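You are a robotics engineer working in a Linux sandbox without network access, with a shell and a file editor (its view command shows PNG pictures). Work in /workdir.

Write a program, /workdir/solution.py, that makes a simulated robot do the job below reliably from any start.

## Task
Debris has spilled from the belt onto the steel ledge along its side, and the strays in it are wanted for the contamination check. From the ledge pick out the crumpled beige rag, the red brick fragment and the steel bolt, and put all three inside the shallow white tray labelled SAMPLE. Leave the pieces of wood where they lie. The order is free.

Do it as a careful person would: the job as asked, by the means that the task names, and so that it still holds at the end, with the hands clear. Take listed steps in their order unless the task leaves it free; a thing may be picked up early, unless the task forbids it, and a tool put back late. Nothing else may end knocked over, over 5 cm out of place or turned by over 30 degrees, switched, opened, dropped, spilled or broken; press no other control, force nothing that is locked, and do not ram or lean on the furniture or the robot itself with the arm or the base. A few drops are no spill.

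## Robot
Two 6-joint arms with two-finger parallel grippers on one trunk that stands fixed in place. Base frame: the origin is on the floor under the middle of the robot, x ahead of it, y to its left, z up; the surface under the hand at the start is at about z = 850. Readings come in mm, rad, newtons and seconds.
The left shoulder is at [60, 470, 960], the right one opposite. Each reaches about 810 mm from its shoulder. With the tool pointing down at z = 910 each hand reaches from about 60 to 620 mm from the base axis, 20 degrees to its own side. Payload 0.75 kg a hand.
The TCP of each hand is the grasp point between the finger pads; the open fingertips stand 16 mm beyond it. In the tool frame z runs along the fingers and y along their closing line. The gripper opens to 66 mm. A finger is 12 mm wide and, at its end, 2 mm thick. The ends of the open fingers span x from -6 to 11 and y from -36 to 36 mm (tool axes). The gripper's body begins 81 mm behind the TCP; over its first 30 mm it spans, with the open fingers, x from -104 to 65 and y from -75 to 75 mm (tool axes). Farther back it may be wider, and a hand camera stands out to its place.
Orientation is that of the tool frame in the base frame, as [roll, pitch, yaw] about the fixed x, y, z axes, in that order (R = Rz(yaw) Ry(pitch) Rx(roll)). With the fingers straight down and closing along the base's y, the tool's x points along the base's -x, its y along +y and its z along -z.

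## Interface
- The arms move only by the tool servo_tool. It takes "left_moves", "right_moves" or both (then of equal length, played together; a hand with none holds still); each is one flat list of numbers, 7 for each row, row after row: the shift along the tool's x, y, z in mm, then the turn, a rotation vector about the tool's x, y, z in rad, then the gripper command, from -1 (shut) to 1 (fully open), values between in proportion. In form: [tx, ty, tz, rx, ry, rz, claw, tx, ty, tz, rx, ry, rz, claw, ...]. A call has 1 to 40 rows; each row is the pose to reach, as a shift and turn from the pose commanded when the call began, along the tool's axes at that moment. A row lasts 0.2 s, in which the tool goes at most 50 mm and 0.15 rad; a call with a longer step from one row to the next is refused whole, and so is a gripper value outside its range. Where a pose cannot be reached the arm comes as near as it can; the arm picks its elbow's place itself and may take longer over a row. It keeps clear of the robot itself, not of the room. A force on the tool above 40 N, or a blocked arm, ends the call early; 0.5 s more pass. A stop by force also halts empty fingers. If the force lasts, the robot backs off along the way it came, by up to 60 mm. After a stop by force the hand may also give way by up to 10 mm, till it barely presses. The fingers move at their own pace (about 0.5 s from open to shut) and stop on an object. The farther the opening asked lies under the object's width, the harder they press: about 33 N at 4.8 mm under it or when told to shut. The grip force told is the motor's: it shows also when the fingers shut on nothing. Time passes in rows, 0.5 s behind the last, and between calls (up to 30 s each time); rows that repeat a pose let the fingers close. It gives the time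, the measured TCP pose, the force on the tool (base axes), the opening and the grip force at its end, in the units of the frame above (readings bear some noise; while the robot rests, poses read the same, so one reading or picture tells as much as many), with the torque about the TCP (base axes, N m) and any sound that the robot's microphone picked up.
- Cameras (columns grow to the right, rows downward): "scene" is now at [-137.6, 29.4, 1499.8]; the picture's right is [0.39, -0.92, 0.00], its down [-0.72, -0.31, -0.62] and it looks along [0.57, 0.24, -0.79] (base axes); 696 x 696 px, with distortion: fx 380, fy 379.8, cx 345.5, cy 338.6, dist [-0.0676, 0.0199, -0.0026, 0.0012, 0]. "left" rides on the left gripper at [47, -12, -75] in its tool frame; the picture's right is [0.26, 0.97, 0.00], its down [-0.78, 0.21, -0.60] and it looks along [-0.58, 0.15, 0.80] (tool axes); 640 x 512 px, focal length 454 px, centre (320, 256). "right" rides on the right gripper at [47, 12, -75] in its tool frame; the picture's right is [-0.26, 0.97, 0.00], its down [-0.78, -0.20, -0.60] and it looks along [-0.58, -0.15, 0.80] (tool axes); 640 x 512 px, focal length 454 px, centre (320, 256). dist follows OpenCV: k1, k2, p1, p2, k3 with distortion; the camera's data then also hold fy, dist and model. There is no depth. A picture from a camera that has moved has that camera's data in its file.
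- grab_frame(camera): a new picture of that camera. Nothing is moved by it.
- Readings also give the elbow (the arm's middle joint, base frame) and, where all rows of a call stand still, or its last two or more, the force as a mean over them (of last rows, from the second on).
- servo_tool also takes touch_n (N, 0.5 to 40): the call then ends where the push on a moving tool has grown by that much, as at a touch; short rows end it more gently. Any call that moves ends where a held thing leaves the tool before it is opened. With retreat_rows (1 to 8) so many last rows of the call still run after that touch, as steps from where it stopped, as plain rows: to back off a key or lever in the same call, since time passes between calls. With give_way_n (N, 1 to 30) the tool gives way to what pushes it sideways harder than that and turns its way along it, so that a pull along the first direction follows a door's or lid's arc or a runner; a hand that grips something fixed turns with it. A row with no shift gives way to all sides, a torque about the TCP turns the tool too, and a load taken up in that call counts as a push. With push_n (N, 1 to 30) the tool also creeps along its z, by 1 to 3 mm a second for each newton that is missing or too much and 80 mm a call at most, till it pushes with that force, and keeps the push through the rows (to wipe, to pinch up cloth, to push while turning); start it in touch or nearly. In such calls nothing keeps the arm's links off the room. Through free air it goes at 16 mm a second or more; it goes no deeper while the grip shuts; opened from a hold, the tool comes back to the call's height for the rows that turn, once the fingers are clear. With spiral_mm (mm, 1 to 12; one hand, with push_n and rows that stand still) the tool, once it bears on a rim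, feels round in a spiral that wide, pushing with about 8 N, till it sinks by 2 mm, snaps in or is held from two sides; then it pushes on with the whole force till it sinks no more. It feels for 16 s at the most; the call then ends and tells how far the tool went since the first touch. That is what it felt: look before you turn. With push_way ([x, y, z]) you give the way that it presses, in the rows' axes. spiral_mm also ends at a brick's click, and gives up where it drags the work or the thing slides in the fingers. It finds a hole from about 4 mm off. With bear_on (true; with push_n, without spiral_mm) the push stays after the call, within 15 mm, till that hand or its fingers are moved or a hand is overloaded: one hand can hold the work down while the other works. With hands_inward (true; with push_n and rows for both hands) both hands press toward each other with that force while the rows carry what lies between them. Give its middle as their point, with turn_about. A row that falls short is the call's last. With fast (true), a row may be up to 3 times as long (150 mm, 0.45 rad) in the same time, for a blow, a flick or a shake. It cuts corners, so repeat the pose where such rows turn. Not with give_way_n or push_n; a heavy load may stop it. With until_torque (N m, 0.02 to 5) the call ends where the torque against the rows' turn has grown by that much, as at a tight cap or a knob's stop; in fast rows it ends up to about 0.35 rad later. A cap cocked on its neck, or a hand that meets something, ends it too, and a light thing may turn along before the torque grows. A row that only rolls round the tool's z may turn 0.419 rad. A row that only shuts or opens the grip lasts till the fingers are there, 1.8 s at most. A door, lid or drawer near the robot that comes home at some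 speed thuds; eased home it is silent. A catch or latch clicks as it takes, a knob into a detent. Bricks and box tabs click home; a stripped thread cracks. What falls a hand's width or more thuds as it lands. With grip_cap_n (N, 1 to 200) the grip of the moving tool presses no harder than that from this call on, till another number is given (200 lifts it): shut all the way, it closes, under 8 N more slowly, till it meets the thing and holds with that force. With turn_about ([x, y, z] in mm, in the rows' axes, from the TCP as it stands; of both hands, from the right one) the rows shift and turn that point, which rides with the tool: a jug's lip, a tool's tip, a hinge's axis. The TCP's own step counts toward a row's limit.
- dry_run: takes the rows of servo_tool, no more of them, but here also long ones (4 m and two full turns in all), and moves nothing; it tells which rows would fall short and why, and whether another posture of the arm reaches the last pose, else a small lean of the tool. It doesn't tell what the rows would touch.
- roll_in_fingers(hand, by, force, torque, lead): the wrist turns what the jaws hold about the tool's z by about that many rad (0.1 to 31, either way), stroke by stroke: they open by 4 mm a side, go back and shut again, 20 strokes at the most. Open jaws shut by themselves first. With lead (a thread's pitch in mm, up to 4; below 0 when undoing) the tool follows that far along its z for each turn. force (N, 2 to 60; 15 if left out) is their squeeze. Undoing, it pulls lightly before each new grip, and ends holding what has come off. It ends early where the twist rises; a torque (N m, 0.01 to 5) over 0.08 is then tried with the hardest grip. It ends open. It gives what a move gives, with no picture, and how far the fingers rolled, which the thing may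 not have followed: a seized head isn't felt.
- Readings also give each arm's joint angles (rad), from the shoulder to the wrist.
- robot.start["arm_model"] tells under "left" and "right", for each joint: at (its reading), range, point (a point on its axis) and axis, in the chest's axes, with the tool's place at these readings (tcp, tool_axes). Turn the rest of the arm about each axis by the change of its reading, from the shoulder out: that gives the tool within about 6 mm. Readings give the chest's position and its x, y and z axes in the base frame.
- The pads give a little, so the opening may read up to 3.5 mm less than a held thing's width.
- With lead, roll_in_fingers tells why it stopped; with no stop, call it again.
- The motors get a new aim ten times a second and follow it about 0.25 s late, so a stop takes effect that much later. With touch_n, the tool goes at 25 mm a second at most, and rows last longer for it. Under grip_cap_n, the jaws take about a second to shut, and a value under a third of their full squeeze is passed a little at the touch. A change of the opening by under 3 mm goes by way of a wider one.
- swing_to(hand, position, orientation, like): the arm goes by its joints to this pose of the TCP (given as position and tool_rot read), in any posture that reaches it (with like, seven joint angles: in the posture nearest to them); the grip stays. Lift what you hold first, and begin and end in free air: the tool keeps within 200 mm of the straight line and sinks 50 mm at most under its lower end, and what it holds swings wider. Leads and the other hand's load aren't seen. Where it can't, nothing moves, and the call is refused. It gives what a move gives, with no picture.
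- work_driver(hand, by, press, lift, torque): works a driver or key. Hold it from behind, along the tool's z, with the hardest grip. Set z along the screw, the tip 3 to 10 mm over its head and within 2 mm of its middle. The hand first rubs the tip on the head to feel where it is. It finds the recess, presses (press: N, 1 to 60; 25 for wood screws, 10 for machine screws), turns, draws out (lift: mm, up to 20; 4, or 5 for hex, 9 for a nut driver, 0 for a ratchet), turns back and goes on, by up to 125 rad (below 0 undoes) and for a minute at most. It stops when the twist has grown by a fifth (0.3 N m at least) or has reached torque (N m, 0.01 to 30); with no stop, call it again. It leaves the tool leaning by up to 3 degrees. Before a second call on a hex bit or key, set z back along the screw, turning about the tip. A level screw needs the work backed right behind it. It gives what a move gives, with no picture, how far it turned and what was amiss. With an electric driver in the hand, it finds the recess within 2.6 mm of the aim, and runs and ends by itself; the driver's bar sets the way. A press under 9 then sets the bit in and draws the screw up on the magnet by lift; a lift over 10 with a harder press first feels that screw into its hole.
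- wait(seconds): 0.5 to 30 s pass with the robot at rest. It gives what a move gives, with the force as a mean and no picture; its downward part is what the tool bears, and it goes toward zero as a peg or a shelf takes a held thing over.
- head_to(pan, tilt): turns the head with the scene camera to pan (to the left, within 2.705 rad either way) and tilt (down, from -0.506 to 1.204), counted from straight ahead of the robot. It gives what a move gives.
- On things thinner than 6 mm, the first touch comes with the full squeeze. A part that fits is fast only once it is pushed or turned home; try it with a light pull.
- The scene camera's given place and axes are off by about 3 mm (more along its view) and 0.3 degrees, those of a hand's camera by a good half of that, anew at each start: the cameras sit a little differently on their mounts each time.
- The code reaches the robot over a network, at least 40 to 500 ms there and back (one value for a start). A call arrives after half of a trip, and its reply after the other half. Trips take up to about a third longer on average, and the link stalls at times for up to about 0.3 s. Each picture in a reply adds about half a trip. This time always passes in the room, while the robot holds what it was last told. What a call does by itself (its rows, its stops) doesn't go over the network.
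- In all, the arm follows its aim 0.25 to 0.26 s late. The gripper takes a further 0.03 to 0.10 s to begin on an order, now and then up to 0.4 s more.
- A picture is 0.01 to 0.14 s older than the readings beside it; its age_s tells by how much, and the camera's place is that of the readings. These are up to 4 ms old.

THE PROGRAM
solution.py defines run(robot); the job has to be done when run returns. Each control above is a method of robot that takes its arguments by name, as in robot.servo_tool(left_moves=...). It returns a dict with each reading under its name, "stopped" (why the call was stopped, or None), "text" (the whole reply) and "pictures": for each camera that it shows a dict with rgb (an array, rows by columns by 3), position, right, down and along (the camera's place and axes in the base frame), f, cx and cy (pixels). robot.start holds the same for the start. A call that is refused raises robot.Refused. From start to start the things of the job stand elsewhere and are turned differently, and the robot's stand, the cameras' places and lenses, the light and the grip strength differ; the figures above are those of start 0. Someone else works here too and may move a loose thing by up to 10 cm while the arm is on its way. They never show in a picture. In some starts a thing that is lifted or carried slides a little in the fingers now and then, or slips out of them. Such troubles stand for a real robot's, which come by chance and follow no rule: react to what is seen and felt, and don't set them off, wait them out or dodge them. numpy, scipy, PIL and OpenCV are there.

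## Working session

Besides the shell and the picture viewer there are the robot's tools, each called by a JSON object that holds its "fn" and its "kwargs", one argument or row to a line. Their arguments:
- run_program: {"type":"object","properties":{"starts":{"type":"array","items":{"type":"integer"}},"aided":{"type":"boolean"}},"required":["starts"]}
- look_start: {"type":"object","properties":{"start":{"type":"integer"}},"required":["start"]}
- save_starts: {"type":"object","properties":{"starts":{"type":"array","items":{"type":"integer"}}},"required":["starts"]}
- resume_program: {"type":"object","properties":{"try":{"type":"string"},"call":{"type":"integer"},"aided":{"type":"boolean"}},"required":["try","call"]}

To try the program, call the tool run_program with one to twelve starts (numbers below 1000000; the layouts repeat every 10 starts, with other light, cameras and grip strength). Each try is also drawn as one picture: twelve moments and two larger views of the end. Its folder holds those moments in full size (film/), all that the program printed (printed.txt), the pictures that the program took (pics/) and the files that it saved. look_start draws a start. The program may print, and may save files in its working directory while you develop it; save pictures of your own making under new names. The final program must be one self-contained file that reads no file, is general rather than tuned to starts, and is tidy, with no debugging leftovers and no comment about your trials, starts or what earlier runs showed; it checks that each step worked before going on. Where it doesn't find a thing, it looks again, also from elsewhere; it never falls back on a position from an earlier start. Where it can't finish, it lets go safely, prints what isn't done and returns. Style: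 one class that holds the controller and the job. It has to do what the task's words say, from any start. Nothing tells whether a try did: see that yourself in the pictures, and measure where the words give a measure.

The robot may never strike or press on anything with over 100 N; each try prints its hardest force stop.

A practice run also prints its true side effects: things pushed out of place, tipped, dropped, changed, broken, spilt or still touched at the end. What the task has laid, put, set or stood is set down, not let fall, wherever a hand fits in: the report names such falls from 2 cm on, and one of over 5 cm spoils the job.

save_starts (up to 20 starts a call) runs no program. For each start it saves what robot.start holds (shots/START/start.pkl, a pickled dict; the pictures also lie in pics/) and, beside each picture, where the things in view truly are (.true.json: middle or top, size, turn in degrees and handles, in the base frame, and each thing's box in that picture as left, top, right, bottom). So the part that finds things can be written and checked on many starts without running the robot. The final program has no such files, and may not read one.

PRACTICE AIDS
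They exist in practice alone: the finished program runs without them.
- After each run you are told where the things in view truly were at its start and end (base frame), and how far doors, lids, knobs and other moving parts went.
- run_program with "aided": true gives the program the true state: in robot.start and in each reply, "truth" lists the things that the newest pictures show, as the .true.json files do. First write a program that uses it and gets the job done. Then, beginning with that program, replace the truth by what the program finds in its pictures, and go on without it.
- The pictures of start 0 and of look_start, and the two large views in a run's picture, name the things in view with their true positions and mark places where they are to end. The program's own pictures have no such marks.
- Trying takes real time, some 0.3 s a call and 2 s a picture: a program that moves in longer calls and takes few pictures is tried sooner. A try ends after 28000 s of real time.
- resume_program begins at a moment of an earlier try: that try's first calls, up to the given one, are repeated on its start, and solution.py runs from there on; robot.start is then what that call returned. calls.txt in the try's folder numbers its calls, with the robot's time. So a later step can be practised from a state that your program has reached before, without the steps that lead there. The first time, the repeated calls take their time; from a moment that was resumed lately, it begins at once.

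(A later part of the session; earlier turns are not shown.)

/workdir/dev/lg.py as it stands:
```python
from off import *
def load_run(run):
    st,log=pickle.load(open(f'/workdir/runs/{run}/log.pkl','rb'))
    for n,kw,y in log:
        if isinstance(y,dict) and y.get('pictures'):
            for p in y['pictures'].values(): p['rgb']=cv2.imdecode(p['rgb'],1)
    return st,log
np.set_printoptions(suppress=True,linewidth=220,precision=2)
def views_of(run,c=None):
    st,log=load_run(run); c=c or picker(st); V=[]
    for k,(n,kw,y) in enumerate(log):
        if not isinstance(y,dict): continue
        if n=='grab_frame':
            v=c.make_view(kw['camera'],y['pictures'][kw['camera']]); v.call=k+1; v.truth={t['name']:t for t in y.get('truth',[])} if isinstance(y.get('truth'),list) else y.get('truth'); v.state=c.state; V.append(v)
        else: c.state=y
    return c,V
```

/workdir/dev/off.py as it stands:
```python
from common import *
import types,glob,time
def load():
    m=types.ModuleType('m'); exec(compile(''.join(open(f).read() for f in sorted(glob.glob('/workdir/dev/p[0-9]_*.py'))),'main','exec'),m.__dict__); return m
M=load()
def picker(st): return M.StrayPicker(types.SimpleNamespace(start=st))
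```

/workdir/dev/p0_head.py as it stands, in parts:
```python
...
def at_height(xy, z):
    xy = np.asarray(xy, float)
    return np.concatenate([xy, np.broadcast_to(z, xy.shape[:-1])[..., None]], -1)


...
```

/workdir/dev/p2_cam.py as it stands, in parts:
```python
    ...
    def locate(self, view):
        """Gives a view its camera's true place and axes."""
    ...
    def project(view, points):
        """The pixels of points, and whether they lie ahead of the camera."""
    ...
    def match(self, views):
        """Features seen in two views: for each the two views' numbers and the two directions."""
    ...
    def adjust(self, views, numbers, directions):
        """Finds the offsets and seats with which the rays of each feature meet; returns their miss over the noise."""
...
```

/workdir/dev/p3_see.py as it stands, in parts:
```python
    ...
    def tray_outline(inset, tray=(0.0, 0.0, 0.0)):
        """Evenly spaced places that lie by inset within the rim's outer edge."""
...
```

{"fn": "run_program", "kwargs": {
  "starts": [100,101,102,103,104,105,106,107,108,109]
}}

```text
start 100: the program ran to its end; ended at 516 s after 241 calls; force stops 0; side effects: none; picture: runs/012_start100/film.png
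truly, at the start (base frame, mm): brick fragment middle [257.0, -50.0, 859.0], turned 12.0 degrees; sample tray middle [350.0, 200.0, 887.0], turned -90.0 degrees; steel bolt middle [432.0, -69.0, 856.0], turned 156.0 degrees; rag middle [353.0, 498.0, 861.0], its own corners [[345.0, 525.0, 851.0], [293.0, 473.0, 851.0], [259.0, 443.0, 851.0], [485.0, 507.0, 851.0]], 46% lying open; plastic tray middle [355.0, -690.0, 887.0], turned -90.0 degrees; pine sample middle [300.0, 660.0, 857.0], turned -90.0 degrees; pine splinter middle [607.0, 428.0, 853.0], turned -48.0 degrees; pine splinter middle [608.0, 350.0, 853.0], turned -34.0 degrees; pine splinter middle [612.0, 488.0, 852.0], turned -66.0 degrees; weathered splinter middle [607.0, -371.0, 892.0], turned -127.0 degrees; chipboard sample middle [301.0, -170.0, 857.0], turned -90.0 degrees; pine splinter middle [622.0, -472.0, 867.0], turned -3.0 degrees; chipboard chip middle [598.0, -338.0, 868.0], turned -130.0 degrees; weathered wood sample middle [430.0, -180.0, 857.0], turned -90.0 degrees; pine splinter middle [654.0, 530.0, 852.0], turned -38.0 degrees; plaster lump middle [624.0, 192.0, 856.0], turned -47.0 degrees
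truly, at the end (base frame, mm): brick fragment middle [298.0, 77.0, 863.0], turned -72.0 degrees; sample tray middle [318.0, 177.0, 887.0], turned -89.0 degrees; steel bolt middle [382.0, 81.0, 860.0], turned -177.0 degrees; rag middle [299.0, 175.0, 866.0], its own corners [[298.0, 183.0, 854.0], [249.0, 227.0, 855.0], [201.0, 199.0, 857.0], [390.0, 113.0, 858.0]], 30% lying open; pine sample middle [300.0, 660.0, 857.0], turned -90.0 degrees; plastic tray middle [355.0, -690.0, 887.0], turned -90.0 degrees; chipboard sample middle [301.0, -170.0, 857.0], turned -90.0 degrees; weathered splinter middle [607.0, -371.0, 892.0], turned -127.0 degrees; pine splinter middle [607.0, 428.0, 853.0], turned -48.0 degrees; pine splinter middle [622.0, -472.0, 867.0], turned -3.0 degrees; weathered wood sample middle [430.0, -180.0, 857.0], turned -90.0 degrees; chipboard chip middle [598.0, -338.0, 868.0], turned -130.0 degrees; pine splinter middle [608.0, 350.0, 853.0], turned -34.0 degrees; pine splinter middle [599.0, 657.0, 852.0], turned -90.0 degrees; pine splinter middle [654.0, 530.0, 852.0], turned -38.0 degrees; pine splinter middle [626.0, -305.0, 868.0], turned -103.0 degrees
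The brick, the bolt and the rag are in the tray.

start 101: the program ran to its end; ended at 435 s after 195 calls; force stops 0; side effects: none; picture: runs/012_start101/film.png
truly, at the start (base frame, mm): brick fragment middle [262.0, -90.0, 859.0], turned 125.0 degrees; sample tray middle [324.0, 149.0, 887.0], turned 91.0 degrees; steel bolt middle [456.0, -76.0, 856.0], turned 38.0 degrees; rag middle [353.0, 448.0, 861.0], its own corners [[345.0, 475.0, 851.0], [293.0, 423.0, 851.0], [259.0, 393.0, 851.0], [485.0, 457.0, 851.0]], 46% lying open; chipboard sample middle [301.0, -220.0, 857.0], turned -90.0 degrees; plastic tray middle [355.0, -740.0, 887.0], turned -90.0 degrees; weathered wood sample middle [430.0, -230.0, 857.0], turned -90.0 degrees; weathered splinter middle [607.0, -421.0, 892.0], turned -127.0 degrees; chipboard chip middle [598.0, -388.0, 868.0], turned -130.0 degrees; pine splinter middle [608.0, 300.0, 853.0], turned -34.0 degrees; pine splinter middle [622.0, -522.0, 867.0], turned -3.0 degrees; plaster lump middle [624.0, 142.0, 856.0], turned -47.0 degrees; pine splinter middle [626.0, -355.0, 868.0], turned -103.0 degrees
truly, at the end (base frame, mm): brick fragment middle [289.0, 43.0, 863.0], turned -89.0 degrees; sample tray middle [324.0, 149.0, 887.0], turned 91.0 degrees; steel bolt middle [291.0, 121.0, 860.0], turned 62.0 degrees; rag middle [360.0, 224.0, 865.0], its own corners [[385.0, 226.0, 855.0], [293.0, 205.0, 855.0], [279.0, 155.0, 855.0], [436.0, 263.0, 901.0]], 37% lying open; pine sample middle [300.0, 610.0, 857.0], turned -90.0 degrees; chipboard sample middle [301.0, -220.0, 857.0], turned -90.0 degrees; plastic tray middle [355.0, -740.0, 887.0], turned -90.0 degrees; weathered wood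 sample middle [430.0, -230.0, 857.0], turned -90.0 degrees; weathered splinter middle [607.0, -421.0, 892.0], turned -127.0 degrees; chipboard chip middle [598.0, -388.0, 868.0], turned -130.0 degrees; pine splinter middle [612.0, 438.0, 852.0], turned -66.0 degrees; pine splinter middle [622.0, -522.0, 867.0], turned -3.0 degrees; pine splinter middle [607.0, 378.0, 853.0], turned -48.0 degrees; pine splinter middle [599.0, 607.0, 852.0], turned -90.0 degrees; pine splinter middle [626.0, -355.0, 868.0], turned -103.0 degrees; pine splinter middle [608.0, 300.0, 853.0], turned -34.0 degrees
The bolt: it is not seen where it was set down
The brick, the bolt and the rag are in the tray.

start 102: the program ran to its end; ended at 479 s after 241 calls; force stops 0; side effects: none; picture: runs/012_start102/film.png
truly, at the start (base frame, mm): brick fragment middle [252.0, -94.0, 859.0], turned -169.0 degrees; sample tray middle [364.0, 147.0, 887.0], turned 96.0 degrees; steel bolt middle [401.0, -72.0, 856.0], turned 50.0 degrees; rag middle [353.0, 448.0, 861.0], its own corners [[345.0, 475.0, 851.0], [293.0, 423.0, 851.0], [259.0, 393.0, 851.0], [485.0, 457.0, 851.0]], 46% lying open; chipboard sample middle [301.0, -220.0, 857.0], turned -90.0 degrees; weathered wood sample middle [430.0, -230.0, 857.0], turned -90.0 degrees; pine splinter middle [608.0, 300.0, 853.0], turned -34.0 degrees; pine splinter middle [607.0, 378.0, 853.0], turned -48.0 degrees; pine sample middle [300.0, 610.0, 857.0], turned -90.0 degrees; pine splinter middle [612.0, 438.0, 852.0], turned -66.0 degrees; plaster lump middle [641.0, -60.0, 869.0], turned -62.0 degrees; plaster lump middle [624.0, 142.0, 856.0], turned -47.0 degrees; weathered offcut middle [639.0, -68.0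, 857.0], turned -136.0 degrees; plaster lump middle [651.0, 0.0, 869.0], turned -149.0 degrees; pine splinter middle [658.0, -102.0, 867.0], turned -158.0 degrees
truly, at the end (base frame, mm): brick fragment middle [337.0, 41.0, 863.0], turned 113.0 degrees; sample tray middle [361.0, 146.0, 887.0], turned 96.0 degrees; steel bolt middle [434.0, 50.0, 860.0], turned 102.0 degrees; rag middle [344.0, 160.0, 866.0], its own corners [[351.0, 180.0, 854.0], [294.0, 208.0, 855.0], [245.0, 180.0, 856.0], [413.0, 87.0, 855.0]], 29% lying open; pine sample middle [300.0, 610.0, 857.0], turned -90.0 degrees; chipboard sample middle [301.0, -220.0, 857.0], turned -90.0 degrees; plastic tray middle [355.0, -740.0, 887.0], turned -90.0 degrees; weathered wood sample middle [430.0, -230.0, 857.0], turned -90.0 degrees; weathered splinter middle [607.0, -421.0, 892.0], turned -127.0 degrees; chipboard chip middle [598.0, -388.0, 868.0], turned -130.0 degrees; pine splinter middle [612.0, 438.0, 852.0], turned -66.0 degrees; pine splinter middle [622.0, -522.0, 867.0], turned -3.0 degrees; pine splinter middle [607.0, 378.0, 853.0], turned -48.0 degrees; pine splinter middle [599.0, 607.0, 852.0], turned -90.0 degrees; pine splinter middle [626.0, -355.0, 868.0], turned -103.0 degrees; pine splinter middle [608.0, 300.0, 853.0], turned -34.0 degrees
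The brick, the bolt and the rag are in the tray.

start 103: the program ran to its end; ended at 545 s after 265 calls; force stops 0; side effects: none; picture: runs/012_start103/film.png
truly, at the start (base frame, mm): brick fragment middle [321.0, -62.0, 859.0], turned 6.0 degrees; sample tray middle [350.0, 150.0, 887.0], turned -90.0 degrees; steel bolt middle [488.0, -135.0, 856.0], turned -80.0 degrees; rag middle [353.0, 448.0, 861.0], its own corners [[345.0, 475.0, 851.0], [293.0, 423.0, 851.0], [259.0, 393.0, 851.0], [485.0, 457.0, 851.0]], 46% lying open; chipboard sample middle [301.0, -220.0, 857.0], turned -90.0 degrees; weathered wood sample middle [430.0, -230.0, 857.0], turned -90.0 degrees; pine splinter middle [608.0, 300.0, 853.0], turned -34.0 degrees; pine splinter middle [607.0, 378.0, 853.0], turned -48.0 degrees; pine splinter middle [612.0, 438.0, 852.0], turned -66.0 degrees; plaster lump middle [624.0, 142.0, 856.0], turned -47.0 degrees; pine sample middle [300.0, 610.0, 857.0], turned -90.0 degrees; pine splinter middle [654.0, 480.0, 852.0], turned -38.0 degrees; plaster lump middle [641.0, -60.0, 869.0], turned -62.0 degrees; weathered offcut middle [639.0, -68.0, 857.0], turned -136.0 degrees; plastic trim piece middle [740.0, 316.0, 863.0], turned -14.0 degrees; plastic trim piece middle [732.0, 388.0, 868.0], turned -30.0 degrees
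truly, at the end (base frame, mm): brick fragment middle [327.0, 62.0, 863.0], turned -73.0 degrees; sample tray middle [347.0, 148.0, 887.0], turned -90.0 degrees; steel bolt middle [405.0, 65.0, 860.0], turned -178.0 degrees; rag middle [342.0, 187.0, 865.0], its own corners [[346.0, 190.0, 855.0], [285.0, 209.0, 857.0], [246.0, 189.0, 855.0], [420.0, 120.0, 857.0]], 30% lying open; pine sample middle [300.0, 610.0, 857.0], turned -90.0 degrees; chipboard sample middle [301.0, -220.0, 857.0], turned -90.0 degrees; plastic tray middle [355.0, -740.0, 887.0], turned -90.0 degrees; weathered wood sample middle [430.0, -230.0, 857.0], turned -90.0 degrees; weathered splinter middle [607.0, -421.0, 892.0], turned -127.0 degrees; chipboard chip middle [598.0, -388.0, 868.0], turned -130.0 degrees; pine splinter middle [612.0, 438.0, 852.0], turned -66.0 degrees; pine splinter middle [622.0, -522.0, 867.0], turned -3.0 degrees; pine splinter middle [607.0, 378.0, 853.0], turned -48.0 degrees; pine splinter middle [599.0, 607.0, 852.0], turned -90.0 degrees; pine splinter middle [626.0, -355.0, 868.0], turned -103.0 degrees; pine splinter middle [608.0, 300.0, 853.0], turned -34.0 degrees
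The brick, the bolt and the rag are in the tray.

start 104: the program ran to its end; ended at 398 s after 202 calls; force stops 0; side effects: none; picture: runs/012_start104/film.png
truly, at the start (base frame, mm): brick fragment middle [339.0, -120.0, 859.0], turned 45.0 degrees; sample tray middle [343.0, 163.0, 887.0], turned -87.0 degrees; steel bolt middle [370.0, -42.0, 856.0], turned -16.0 degrees; rag middle [353.0, 448.0, 861.0], its own corners [[345.0, 475.0, 851.0], [293.0, 423.0, 851.0], [259.0, 393.0, 851.0], [485.0, 457.0, 851.0]], 46% lying open; chipboard sample middle [301.0, -220.0, 857.0], turned -90.0 degrees; plastic tray middle [355.0, -740.0, 887.0], turned -90.0 degrees; weathered wood sample middle [430.0, -230.0, 857.0], turned -90.0 degrees; weathered splinter middle [607.0, -421.0, 892.0], turned -127.0 degrees; chipboard chip middle [598.0, -388.0, 868.0], turned -130.0 degrees; pine splinter middle [608.0, 300.0, 853.0], turned -34.0 degrees; plaster lump middle [624.0, 142.0, 856.0], turned -47.0 degrees; pine splinter middle [622.0, -522.0, 867.0], turned -3.0 degrees
truly, at the end (base frame, mm): brick fragment middle [323.0, 53.0, 863.0], turned -74.0 degrees; sample tray middle [339.0, 159.0, 887.0], turned -87.0 degrees; steel bolt middle [300.0, 121.0, 860.0], turned -176.0 degrees; rag middle [317.0, 225.0, 866.0], its own corners [[305.0, 214.0, 855.0], [274.0, 267.0, 854.0], [256.0, 237.0, 855.0], [350.0, 126.0, 856.0]], 29% lying open; pine sample middle [300.0, 610.0, 857.0], turned -90.0 degrees; chipboard sample middle [301.0, -220.0, 857.0], turned -90.0 degrees; plastic tray middle [355.0, -740.0, 887.0], turned -90.0 degrees; weathered wood sample middle [430.0, -230.0, 857.0], turned -90.0 degrees; weathered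 splinter middle [607.0, -421.0, 892.0], turned -127.0 degrees; chipboard chip middle [598.0, -388.0, 868.0], turned -130.0 degrees; pine splinter middle [612.0, 438.0, 852.0], turned -66.0 degrees; pine splinter middle [622.0, -522.0, 867.0], turned -3.0 degrees; pine splinter middle [607.0, 378.0, 853.0], turned -48.0 degrees; pine splinter middle [599.0, 607.0, 852.0], turned -90.0 degrees; pine splinter middle [626.0, -355.0, 868.0], turned -103.0 degrees; pine splinter middle [608.0, 300.0, 853.0], turned -34.0 degrees
The brick, the bolt and the rag are in the tray.

start 105: the program ran to its end; ended at 495 s after 244 calls; force stops 0; side effects: none; picture: runs/012_start105/film.png
truly, at the start (base frame, mm): brick fragment middle [245.0, -95.0, 859.0], turned -167.0 degrees; sample tray middle [317.0, 151.0, 887.0], turned 102.0 degrees; steel bolt middle [362.0, -174.0, 856.0], turned -118.0 degrees; rag middle [353.0, 448.0, 861.0], its own corners [[345.0, 475.0, 851.0], [293.0, 423.0, 851.0], [259.0, 393.0, 851.0], [485.0, 457.0, 851.0]], 46% lying open; chipboard sample middle [301.0, -220.0, 857.0], turned -90.0 degrees; weathered wood sample middle [430.0, -230.0, 857.0], turned -90.0 degrees; pine splinter middle [608.0, 300.0, 853.0], turned -34.0 degrees; plaster lump middle [624.0, 142.0, 856.0], turned -47.0 degrees; plaster lump middle [641.0, -60.0, 869.0], turned -62.0 degrees; weathered offcut middle [639.0, -68.0, 857.0], turned -136.0 degrees; pine splinter middle [607.0, 378.0, 853.0], turned -48.0 degrees
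truly, at the end (base frame, mm): brick fragment middle [312.0, 55.0, 863.0], turned 107.0 degrees; sample tray middle [317.0, 151.0, 887.0], turned 102.0 degrees; steel bolt middle [388.0, 68.0, 860.0], turned -78.0 degrees; rag middle [303.0, 193.0, 864.0], its own corners [[302.0, 179.0, 855.0], [258.0, 223.0, 855.0], [207.0, 206.0, 855.0], [386.0, 171.0, 858.0]], 28% lying open; pine sample middle [300.0, 610.0, 857.0], turned -90.0 degrees; chipboard sample middle [301.0, -220.0, 857.0], turned -90.0 degrees; plastic tray middle [355.0, -740.0, 887.0], turned -90.0 degrees; weathered wood sample middle [430.0, -230.0, 857.0], turned -90.0 degrees; weathered splinter middle [607.0, -421.0, 892.0], turned -127.0 degrees; chipboard chip middle [598.0, -388.0, 868.0], turned -130.0 degrees; pine splinter middle [622.0, -522.0, 867.0], turned -3.0 degrees; pine splinter middle [607.0, 378.0, 853.0], turned -48.0 degrees; pine splinter middle [599.0, 607.0, 852.0], turned -90.0 degrees; pine splinter middle [626.0, -355.0, 868.0], turned -103.0 degrees; pine splinter middle [608.0, 300.0, 853.0], turned -34.0 degrees; pine splinter middle [654.0, 480.0, 852.0], turned -38.0 degrees
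The brick, the bolt and the rag are in the tray.

start 106: the program ran to its end; ended at 481 s after 235 calls; force stops 0; side effects: none; picture: runs/012_start106/film.png
truly, at the start (base frame, mm): brick fragment middle [260.0, -86.0, 859.0], turned -94.0 degrees; sample tray middle [335.0, 206.0, 887.0], turned -81.0 degrees; steel bolt middle [373.0, -181.0, 856.0], turned 6.0 degrees; rag middle [353.0, 498.0, 861.0], its own corners [[345.0, 525.0, 851.0], [293.0, 473.0, 851.0], [259.0, 443.0, 851.0], [485.0, 507.0, 851.0]], 46% lying open; chipboard sample middle [301.0, -170.0, 857.0], turned -90.0 degrees; weathered wood sample middle [430.0, -180.0, 857.0], turned -90.0 degrees; plaster lump middle [641.0, -10.0, 869.0], turned -62.0 degrees; weathered offcut middle [639.0, -18.0, 857.0], turned -136.0 degrees; pine splinter middle [608.0, 350.0, 853.0], turned -34.0 degrees; weathered splinter middle [620.0, -193.0, 865.0], turned -117.0 degrees; pine splinter middle [658.0, -52.0, 867.0], turned -158.0 degrees; plaster lump middle [651.0, 50.0, 869.0], turned -149.0 degrees; plaster lump middle [624.0, 192.0, 856.0], turned -47.0 degrees; plaster lump middle [646.0, -99.0, 854.0], turned -155.0 degrees; pine splinter middle [607.0, 428.0, 853.0], turned -48.0 degrees
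truly, at the end (base frame, mm): brick fragment middle [325.0, 108.0, 863.0], turned -75.0 degrees; sample tray middle [335.0, 206.0, 887.0], turned -81.0 degrees; steel bolt middle [408.0, 139.0, 860.0], turned -178.0 degrees; rag middle [337.0, 258.0, 865.0], its own corners [[339.0, 258.0, 855.0], [272.0, 272.0, 855.0], [218.0, 253.0, 855.0], [449.0, 232.0, 857.0]], 39% lying open; pine sample middle [300.0, 660.0, 857.0], turned -90.0 degrees; plastic tray middle [355.0, -690.0, 887.0], turned -90.0 degrees; chipboard sample middle [301.0, -170.0, 857.0], turned -90.0 degrees; weathered splinter middle [607.0, -371.0, 892.0], turned -127.0 degrees; pine splinter middle [607.0, 428.0, 853.0], turned -48.0 degrees; pine splinter middle [622.0, -472.0, 867.0], turned -3.0 degrees; pine splinter middle [612.0, 488.0, 852.0], turned -66.0 degrees; weathered wood sample middle [430.0, -180.0, 857.0], turned -90.0 degrees; chipboard chip middle [598.0, -338.0, 868.0], turned -130.0 degrees; pine splinter middle [608.0, 350.0, 853.0], turned -34.0 degrees; pine splinter middle [599.0, 657.0, 852.0], turned -90.0 degrees; pine splinter middle [654.0, 530.0, 852.0], turned -38.0 degrees
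The brick, the bolt and the rag are in the tray.

start 107: the program ran to its end; ended at 387 s after 189 calls; force stops 0; side effects: none; picture: runs/012_start107/film.png
truly, at the start (base frame, mm): brick fragment middle [241.0, -37.0, 859.0], turned 123.0 degrees; sample tray middle [312.0, 217.0, 887.0], turned -84.0 degrees; steel bolt middle [353.0, -79.0, 856.0], turned 156.0 degrees; rag middle [353.0, 498.0, 861.0], its own corners [[345.0, 525.0, 851.0], [293.0, 473.0, 851.0], [259.0, 443.0, 851.0], [485.0, 507.0, 851.0]], 46% lying open; plastic tray middle [355.0, -690.0, 887.0], turned -90.0 degrees; weathered splinter middle [607.0, -371.0, 892.0], turned -127.0 degrees; chipboard sample middle [301.0, -170.0, 857.0], turned -90.0 degrees; pine splinter middle [622.0, -472.0, 867.0], turned -3.0 degrees; chipboard chip middle [598.0, -338.0, 868.0], turned -130.0 degrees; weathered wood sample middle [430.0, -180.0, 857.0], turned -90.0 degrees; pine splinter middle [608.0, 350.0, 853.0], turned -34.0 degrees
truly, at the end (base frame, mm): brick fragment middle [292.0, 129.0, 863.0], turned 107.0 degrees; sample tray middle [310.0, 221.0, 887.0], turned -84.0 degrees; steel bolt middle [387.0, 127.0, 860.0], turned -180.0 degrees; rag middle [283.0, 250.0, 865.0], its own corners [[279.0, 247.0, 854.0], [234.0, 293.0, 856.0], [187.0, 283.0, 855.0], [335.0, 141.0, 855.0]], 32% lying open; pine sample middle [300.0, 660.0, 857.0], turned -90.0 degrees; plastic tray middle [355.0, -690.0, 887.0], turned -90.0 degrees; chipboard sample middle [301.0, -170.0, 857.0], turned -90.0 degrees; weathered splinter middle [607.0, -371.0, 892.0], turned -127.0 degrees; pine splinter middle [607.0, 428.0, 853.0], turned -48.0 degrees; pine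 splinter middle [622.0, -472.0, 867.0], turned -3.0 degrees; pine splinter middle [612.0, 488.0, 852.0], turned -66.0 degrees; weathered wood sample middle [430.0, -180.0, 857.0], turned -90.0 degrees; chipboard chip middle [598.0, -338.0, 868.0], turned -130.0 degrees; pine splinter middle [608.0, 350.0, 853.0], turned -34.0 degrees; pine splinter middle [599.0, 657.0, 852.0], turned -90.0 degrees; pine splinter middle [626.0, -305.0, 868.0], turned -103.0 degrees
The brick, the bolt and the rag are in the tray.

start 108: the program ran to its end; ended at 473 s after 240 calls; force stops 0; side effects: none; picture: runs/012_start108/film.png
truly, at the start (base frame, mm): brick fragment middle [260.0, -90.0, 859.0], turned -115.0 degrees; sample tray middle [361.0, 175.0, 887.0], turned -90.0 degrees; steel bolt middle [345.0, -140.0, 856.0], turned -41.0 degrees; rag middle [353.0, 448.0, 861.0], its own corners [[345.0, 475.0, 851.0], [293.0, 423.0, 851.0], [259.0, 393.0, 851.0], [485.0, 457.0, 851.0]], 46% lying open; chipboard sample middle [301.0, -220.0, 857.0], turned -90.0 degrees; plastic tray middle [355.0, -740.0, 887.0], turned -90.0 degrees; weathered wood sample middle [430.0, -230.0, 857.0], turned -90.0 degrees; weathered splinter middle [607.0, -421.0, 892.0], turned -127.0 degrees; chipboard chip middle [598.0, -388.0, 868.0], turned -130.0 degrees; pine splinter middle [622.0, -522.0, 867.0], turned -3.0 degrees
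truly, at the end (base frame, mm): brick fragment middle [352.0, 76.0, 863.0], turned -96.0 degrees; sample tray middle [356.0, 175.0, 887.0], turned -90.0 degrees; steel bolt middle [397.0, 166.0, 860.0], turned 102.0 degrees; rag middle [293.0, 199.0, 867.0], its own corners [[299.0, 210.0, 854.0], [241.0, 219.0, 854.0], [241.0, 173.0, 910.0], [358.0, 165.0, 861.0]], 28% lying open; pine sample middle [300.0, 610.0, 857.0], turned -90.0 degrees; chipboard sample middle [301.0, -220.0, 857.0], turned -90.0 degrees; plastic tray middle [355.0, -740.0, 887.0], turned -90.0 degrees; weathered wood sample middle [430.0, -230.0, 857.0], turned -90.0 degrees; weathered splinter middle [607.0, -421.0, 892.0], turned -127.0 degrees; chipboard chip middle [598.0, -388.0, 868.0], turned -130.0 degrees; pine splinter middle [612.0, 438.0, 852.0], turned -66.0 degrees; pine splinter middle [622.0, -522.0, 867.0], turned -3.0 degrees; pine splinter middle [607.0, 378.0, 853.0], turned -48.0 degrees; pine splinter middle [599.0, 607.0, 852.0], turned -90.0 degrees; pine splinter middle [626.0, -355.0, 868.0], turned -103.0 degrees; pine splinter middle [608.0, 300.0, 853.0], turned -34.0 degrees
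The brick, the bolt and the rag are in the tray.

start 109: the program ran to its end; ended at 488 s after 237 calls; force stops 0; side effects: none; picture: runs/012_start109/film.png
truly, at the start (base frame, mm): brick fragment middle [321.0, -74.0, 859.0], turned 15.0 degrees; sample tray middle [377.0, 186.0, 887.0], turned 3.0 degrees; steel bolt middle [402.0, -157.0, 856.0], turned 25.0 degrees; rag middle [353.0, 448.0, 861.0], its own corners [[345.0, 475.0, 851.0], [293.0, 423.0, 851.0], [259.0, 393.0, 851.0], [485.0, 457.0, 851.0]], 46% lying open; pine splinter middle [608.0, 300.0, 853.0], turned -34.0 degrees; chipboard sample middle [301.0, -220.0, 857.0], turned -90.0 degrees; pine splinter middle [607.0, 378.0, 853.0], turned -48.0 degrees; plastic tray middle [355.0, -740.0, 887.0], turned -90.0 degrees; plaster lump middle [624.0, 142.0, 856.0], turned -47.0 degrees; weathered wood sample middle [430.0, -230.0, 857.0], turned -90.0 degrees; weathered splinter middle [607.0, -421.0, 892.0], turned -127.0 degrees; chipboard chip middle [598.0, -388.0, 868.0], turned -130.0 degrees; pine splinter middle [612.0, 438.0, 852.0], turned -66.0 degrees; pine splinter middle [622.0, -522.0, 867.0], turned -3.0 degrees; pine sample middle [300.0, 610.0, 857.0], turned -90.0 degrees
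truly, at the end (base frame, mm): brick fragment middle [330.0, 149.0, 863.0], turned 19.0 degrees; sample tray middle [377.0, 186.0, 887.0], turned 3.0 degrees; steel bolt middle [433.0, 132.0, 860.0], turned 101.0 degrees; rag middle [427.0, 233.0, 867.0], its own corners [[444.0, 215.0, 855.0], [444.0, 158.0, 855.0], [475.0, 162.0, 855.0], [384.0, 303.0, 858.0]], 26% lying open; pine sample middle [300.0, 610.0, 857.0], turned -90.0 degrees; chipboard sample middle [301.0, -220.0, 857.0], turned -90.0 degrees; plastic tray middle [355.0, -740.0, 887.0], turned -90.0 degrees; weathered wood sample middle [430.0, -230.0, 857.0], turned -90.0 degrees; weathered splinter middle [607.0, -421.0, 892.0], turned -127.0 degrees; chipboard chip middle [598.0, -388.0, 868.0], turned -130.0 degrees; pine splinter middle [612.0, 438.0, 852.0], turned -66.0 degrees; pine splinter middle [622.0, -522.0, 867.0], turned -3.0 degrees; pine splinter middle [607.0, 378.0, 853.0], turned -48.0 degrees; pine splinter middle [599.0, 607.0, 852.0], turned -90.0 degrees; pine splinter middle [626.0, -355.0, 868.0], turned -103.0 degrees; pine splinter middle [608.0, 300.0, 853.0], turned -34.0 degrees
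The brick, the bolt and the rag are in the tray.
```

```bash
cd /workdir/runs; for s in 100 101 102 103 104 105 106 107 108 109; do echo "== $s"; grep -E 'find_tray|>>|make_room' 012_start$s/trace.txt | sed 's/find_tray True//; s/fit 0.00//' | awk '{k=$3$4$5; if(k!=p) print; p=k}'; done; grep -v ' move ' 012_start100/trace.txt | cut -c1-160 | head -60
```

```text
== 100
[41 83s]  [356.0, 194.5, 1.56] 
[69 162s]  [323.5, 170.5, 1.56] 
>> The brick, the bolt and the rag are in the tray.
== 101
[42 89s]  [330.0, 147.5, 1.59] 
>> The bolt: it is not seen where it was set down
[144 328s]  [330.0, 147.5, 1.59] 
>> The brick, the bolt and the rag are in the tray.
== 102
[43 86s]  [368.0, 150.5, 1.68] 
>> The brick, the bolt and the rag are in the tray.
== 103
[43 87s]  [354.5, 143.5, 1.55] 
[60 138s] make_room True
[66 152s]  [354.5, 143.5, 1.55] 
>> The brick, the bolt and the rag are in the tray.
== 104
[42 79s]  [347.0, 163.0, 1.63] 
[70 149s]  [347.5, 161.0, 1.62] 
[125 256s]  [342.5, 162.0, 1.61] 
[152 306s]  [343.0, 158.5, 1.62] 
>> The brick, the bolt and the rag are in the tray.
== 105
[44 89s]  [318.5, 152.0, 1.78] 
>> The brick, the bolt and the rag are in the tray.
== 106
[44 92s]  [342.0, 204.5, 1.71] 
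>> The brick, the bolt and the rag are in the tray.
== 107
[42 84s]  [314.5, 217.0, 1.68] 
[141 292s]  [313.0, 220.5, 1.68] 
>> The brick, the bolt and the rag are in the tray.
== 108
[42 79s]  [363.0, 176.0, 1.57] 
[191 382s]  [358.0, 175.0, 1.57] 
>> The brick, the bolt and the rag are in the tray.
== 109
[42 83s]  [378.5, 188.0, 0.06] 
>> The brick, the bolt and the rag are in the tray.
[40 83s] adjust n 1462 scene 274 gap 0.44 R [-0.6 -0.   0.  -0.6  1.3  1. ] L [ 1.8 -0.1  0.1 -2.2 -3.2 -4.5] mounts [0.6 0.2 2.4] [-1.   0.8 -0.3] [-1.4 -0.5 -
[41 83s] find_tray True [356.0, 194.5, 1.56] fit 0.00
[41 83s] find_ledge [215 503] [220 508] [225 513]
[42 83s] find_tray True [356.0, 194.5, 1.56] fit 0.00
[42 83s] find brick scene [263.1 -51.8] n2096 in False
[42 83s] find bolt scene [432.5 -74.5] n616 in False score 0.00
[42 83s] find rag scene [369.9 482.3] n23466 in False
[42 83s] plan_grasp right c1.9 p[259. -54. 866.] lean 0 ytilt 0 roll 1.0 op 66.0 w 44 off [0. 0.]
[42 83s] plan_release right None
[42 83s] plan_grasp left c2.7 p[258. -54. 869.] lean 5 ytilt -3 roll 1.4 op 66.0 w 44 off [0. 0.]
[42 83s] plan_release left c0.3 p[345. 105. 875.] lean 0 ytilt 0 roll -0.4
[43 105s] grip left 66 -> 65.8 at [ 301.6  470.  1105.2]
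[47 118s] find brick left [262.3 -48.7] n2548 in False
[47 118s] plan_grasp left c3.2 p[257. -52. 867.] lean 5 ytilt -0 roll 1.4 op 66.0 w 50 off [0. 0.]
[48 121s] grip left 66 -> 65.8 at [229.  -57.7 968.3]
[55 132s] still_there True
[64 150s] lower left left 3.9 at [256.6 -51.9 870.7]
[65 152s] grip left 0 -> 50.1 at [257.1 -51.3 870.7]
[66 155s] plan_release left c0.6 p[405. 120. 874.] lean 0 ytilt 0 roll 0.9
[69 162s] find_tray True [323.5, 170.5, 1.56] fit 0.00
[69 162s] plan_release left c0.8 p[300.  75. 874.] lean 0 ytilt 0 roll -0.3
[71 169s] find_tray True [323.5, 170.5, 1.56] fit 0.00
[85 193s] lower left left 1.9 at [300.4  74.3 875.8]
[86 195s] grip left 66 -> 65.8 at [300.4  74.7 875.5]
[88 199s] grip left 66 -> 65.8 at [301.   74.8 967.7]
[89 199s] find brick left [305.   69.2] n2562 in True
[93 208s] find_tray True [323.5, 170.5, 1.56] fit 0.00
[93 208s] find brick scene [309.3  70.9] n2003 in True
[93 208s] find bolt scene [432.  -74.4] n599 in False score 0.00
[93 208s] find rag scene [369.1 479. ] n24385 in False
[93 208s] plan_grasp right c1.7 p[432. -74. 866.] lean 0 ytilt 0 roll 1.2 op 34 w 12 off [0. 0.]
[93 208s] plan_release right c12.8 p[254.  87. 873.] lean 11 ytilt -11 roll -1.9
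[93 208s] plan_grasp left None
[94 214s] grip right 66 -> 65.7 at [ 285.6 -473.6 1107.1]
[98 225s] find bolt right [430.8 -73.9] n555 in False score 0.00
[98 225s] plan_grasp right c1.2 p[431. -74. 866.] lean 0 ytilt 0 roll 1.2 op 34 w 11 off [0. 0.]
[99 228s] grip right 34 -> 34.0 at [405.5 -60.5 966.5]
[106 239s] still_there True
[114 253s] lower right left -0.3 at [429.8 -73.9 865.8]
[115 254s] grip right 0 -> 7.1 at [429.8 -74.  865.8]
[116 258s] plan_release right c1.4 p[270. -75. 866.] lean 0 ytilt 0 roll -0.7
[119 269s] find_tray True [323.5, 170.5, 1.56] fit 0.00
[133 294s] lower right left 0.2 at [270.8 -74.6 866.3]
[134 295s] grip right 27 -> 26.7 at [270.9 -74.8 866.3]
[136 300s] grip right 66 -> 65.8 at [269.7 -73.8 970.7]
[137 300s] find bolt right [268.5 -69.7] n577 in False score 0.00
[141 310s] find_tray True [323.5, 170.5, 1.56] fit 0.00
[141 310s] find brick scene [309.2  70.9] n2004 in True
[141 310s] find bolt scene [268.5 -71.7] n577 in False score 0.00
[141 310s] find rag scene [368.8 478.9] n24327 in False
[141 310s] plan_grasp right c1.3 p[268. -72. 866.] lean 0 ytilt 0 roll -0.7 op 34 w 11 off [0. 0.]
[141 310s] plan_release right c12.8 p[254.  87. 873.] lean 11 ytilt -11 roll -1.9
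[141 310s] plan_grasp left c4.1 p[268. -65. 867.] lean 9 ytilt 1 roll 2.9 op 34 w 11 off [0. 0.]
[141 310s] plan_release left c1.6 p[390.  75. 876.] lean 0 ytilt 0 roll 1.0
[142 316s] grip left 66 -> 65.8 at [ 301.   470.3 1107.5]
[147 333s] find bolt left [267.5 -69.3] n579 in False score 0.00
[147 333s] plan_grasp left c3.2 p[267. -63. 867.] lean 9 ytilt 1 roll 2.9 op 34 w 12 off [0. 0.]
[148 336s] grip left 34 -> 34.1 at [268.3 -67.4 966.7]
[155 346s] still_there True
[161 357s] lower left left 2.7 at [267.7 -62.5 869.9]
```

View /workdir/runs/012_start100/film.png

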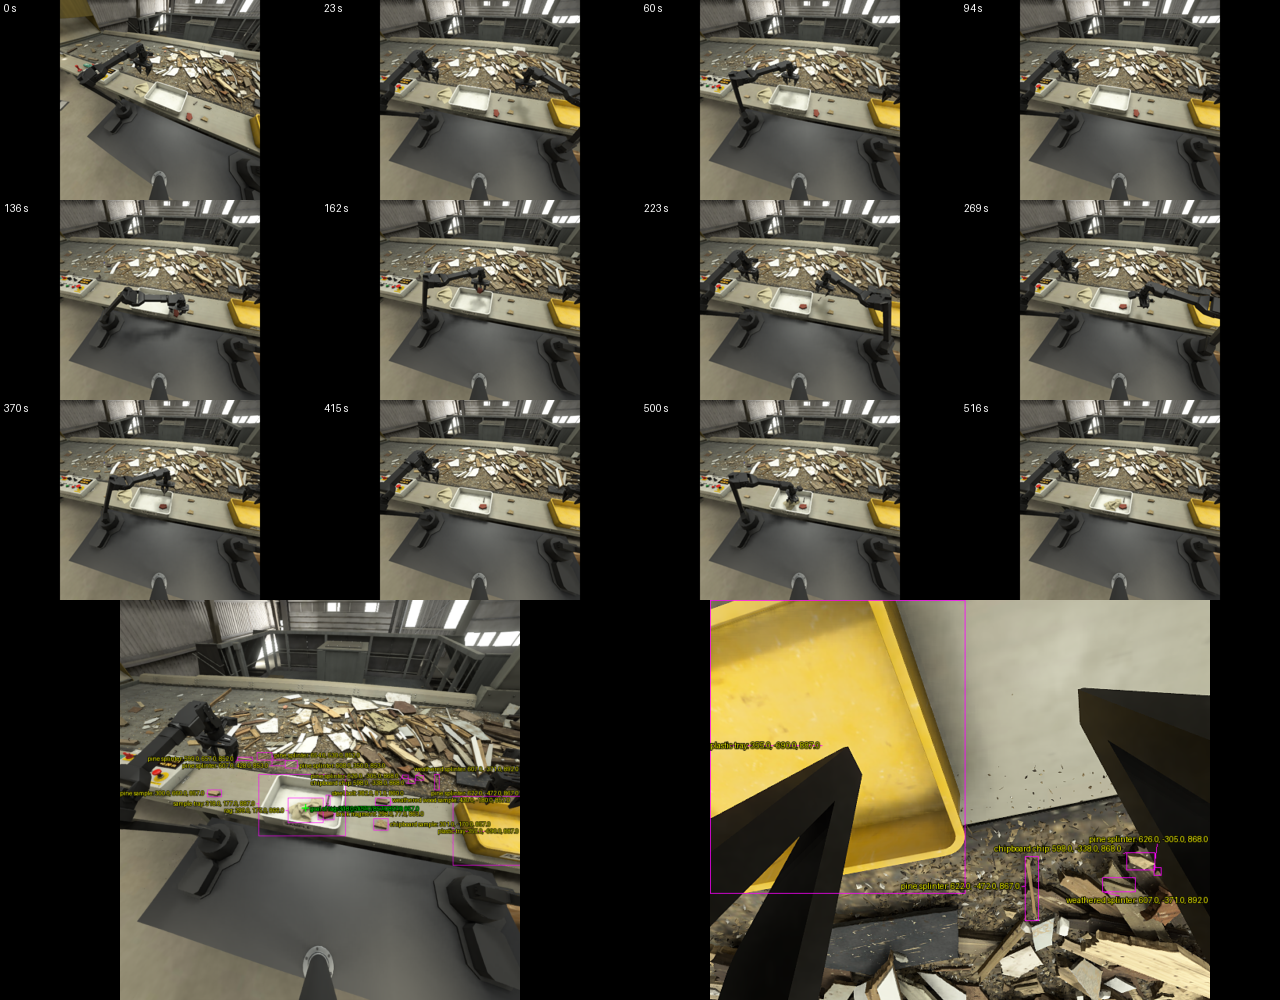

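```bash
cd /workdir/dev; grep -n ' move ' ../runs/012_start100/trace.txt | sed -n 13,36p | cut -c1-150; python3 - <<'E'
from lg import *
c,V=views_of('012_start100')
cal=V[:13]; n,d=c.match(cal); c.adjust(cal,n,d)
ims=[]
for v in V:
    c.locate(v)
    if v.call in (47,55):
        im=v.rgb.copy()
        for t,col in (([356,194.5,1.56],(0,255,0)),([323.5,170.5,1.56],(255,0,255))):
            px,ok=c.project(v,M.at_height(c.tray_outline(0,np.array(t)),M.RIM_Z))
            for p in px[ok]:
                if abs(p).max()<5000: cv2.circle(im,tuple(int(a) for a in p),2,col,-1)
        ims.append(im)
cv2.imwrite('/workdir/pics/tray_moved.png',np.hstack(ims)[...,::-1])
E
```

```text
25:[46 118s] move left [228. -56. 972.] miss [ 0.6 -1.7 -3.6] 0.3deg F [-9. 27. -8.]
29:[49 123s] move left [257. -52. 970.] miss [ 0.7  2.1 -1.1] 0.2deg F [-12.  28.  -8.]
30:[50 125s] move left [257. -52. 951.] miss [ 1.9  2.7 -3.9] 0.8deg F [  8. -25.   6.]
31:[51 127s] move left [257. -52. 931.] miss [-1.9  0.4 -4.7] 0.4deg F [ 11. -26.   3.]
32:[52 129s] move left [257. -52. 916.] miss [ 1.2  0.6 -1.5] 0.2deg F [-7. 17. -2.]
33:[53 130s] move left [257. -52. 905.] miss [ 1.5 -0.2  1.4] 0.1deg F [ 2. -5.  6.]
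34:[54 132s] move left [257. -52. 899.] miss [ 1.   1.1 -0.3] 0.2deg F [ 2. -6.  6.]
36:[56 134s] move left [257. -52. 892.] miss [ 1.1 -0.2 -0.7] 0.2deg F [ 1. -0.  5.] low
37:[57 136s] move left [257. -52. 886.] miss [ 0.1 -1.1 -0.2] 0.2deg F [  9. -22.   2.] low
38:[58 138s] move left [257. -52. 880.] miss [-0.  -1.3  3.1] 0.3deg F [  7. -17.   0.] low
39:[59 141s] move left [257. -52. 874.] miss [-0.6 -0.5 -1. ] 0.3deg F [-2.  5.  4.] low
40:[60 143s] move left [257. -52. 871.] miss [-0.5 -0.5 -1. ] 0.2deg F [  9. -24.   2.] low
41:[61 144s] move left [257. -52. 868.] miss [-0.5 -0.9  2. ] 0.3deg F [  5. -14.  -0.] low
42:[62 147s] move left [257. -52. 865.] miss [-0.7 -1.3  5.2] 0.7deg F [-1.  2. 11.] low
43:[63 148s] move left [257. -52. 862.] miss [-0.7 -1.4  8.2] 0.7deg F [-8. 18.  8.] low
46:[66 155s] move left [257. -51. 970.] miss [0.8 0.  3.5] 0.2deg F [ -5.  15. -10.]
48:[68 162s] move left [405. 120. 973.] miss [ 0.1 -0.8 -3.4] 0.2deg F [ 6. -7. -4.]
51:[70 169s] move left [300.  75. 973.] miss [ 0.2 -0.8  2.9] 0.4deg F [ 11. -19.   3.]
53:[72 172s] move left [300.  75. 973.] miss [-1.7  0.8  0. ] 0.4deg F [ 3. -5.  6.]
54:[73 174s] move left [300.  75. 951.] miss [ 0.7 -0.4  1.5] 0.1deg F [ 0. -3.  5.]
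55:[74 175s] move left [300.  75. 931.] miss [ 1.3 -0.2 -0.2] 0.3deg F [ 2. -1.  4.]
56:[75 177s] move left [300.  75. 916.] miss [ 1.4  0.7 -0.8] 0.2deg F [ 2. -4.  4.]
57:[76 179s] move left [300.  75. 905.] miss [-0.8  0.4  0.3] 0.4deg F [ 2. -2.  5.]
58:[77 180s] move left [300.  75. 899.] miss [-0.9 -0.7  0.9] 0.3deg F [1. 0. 4.]
```

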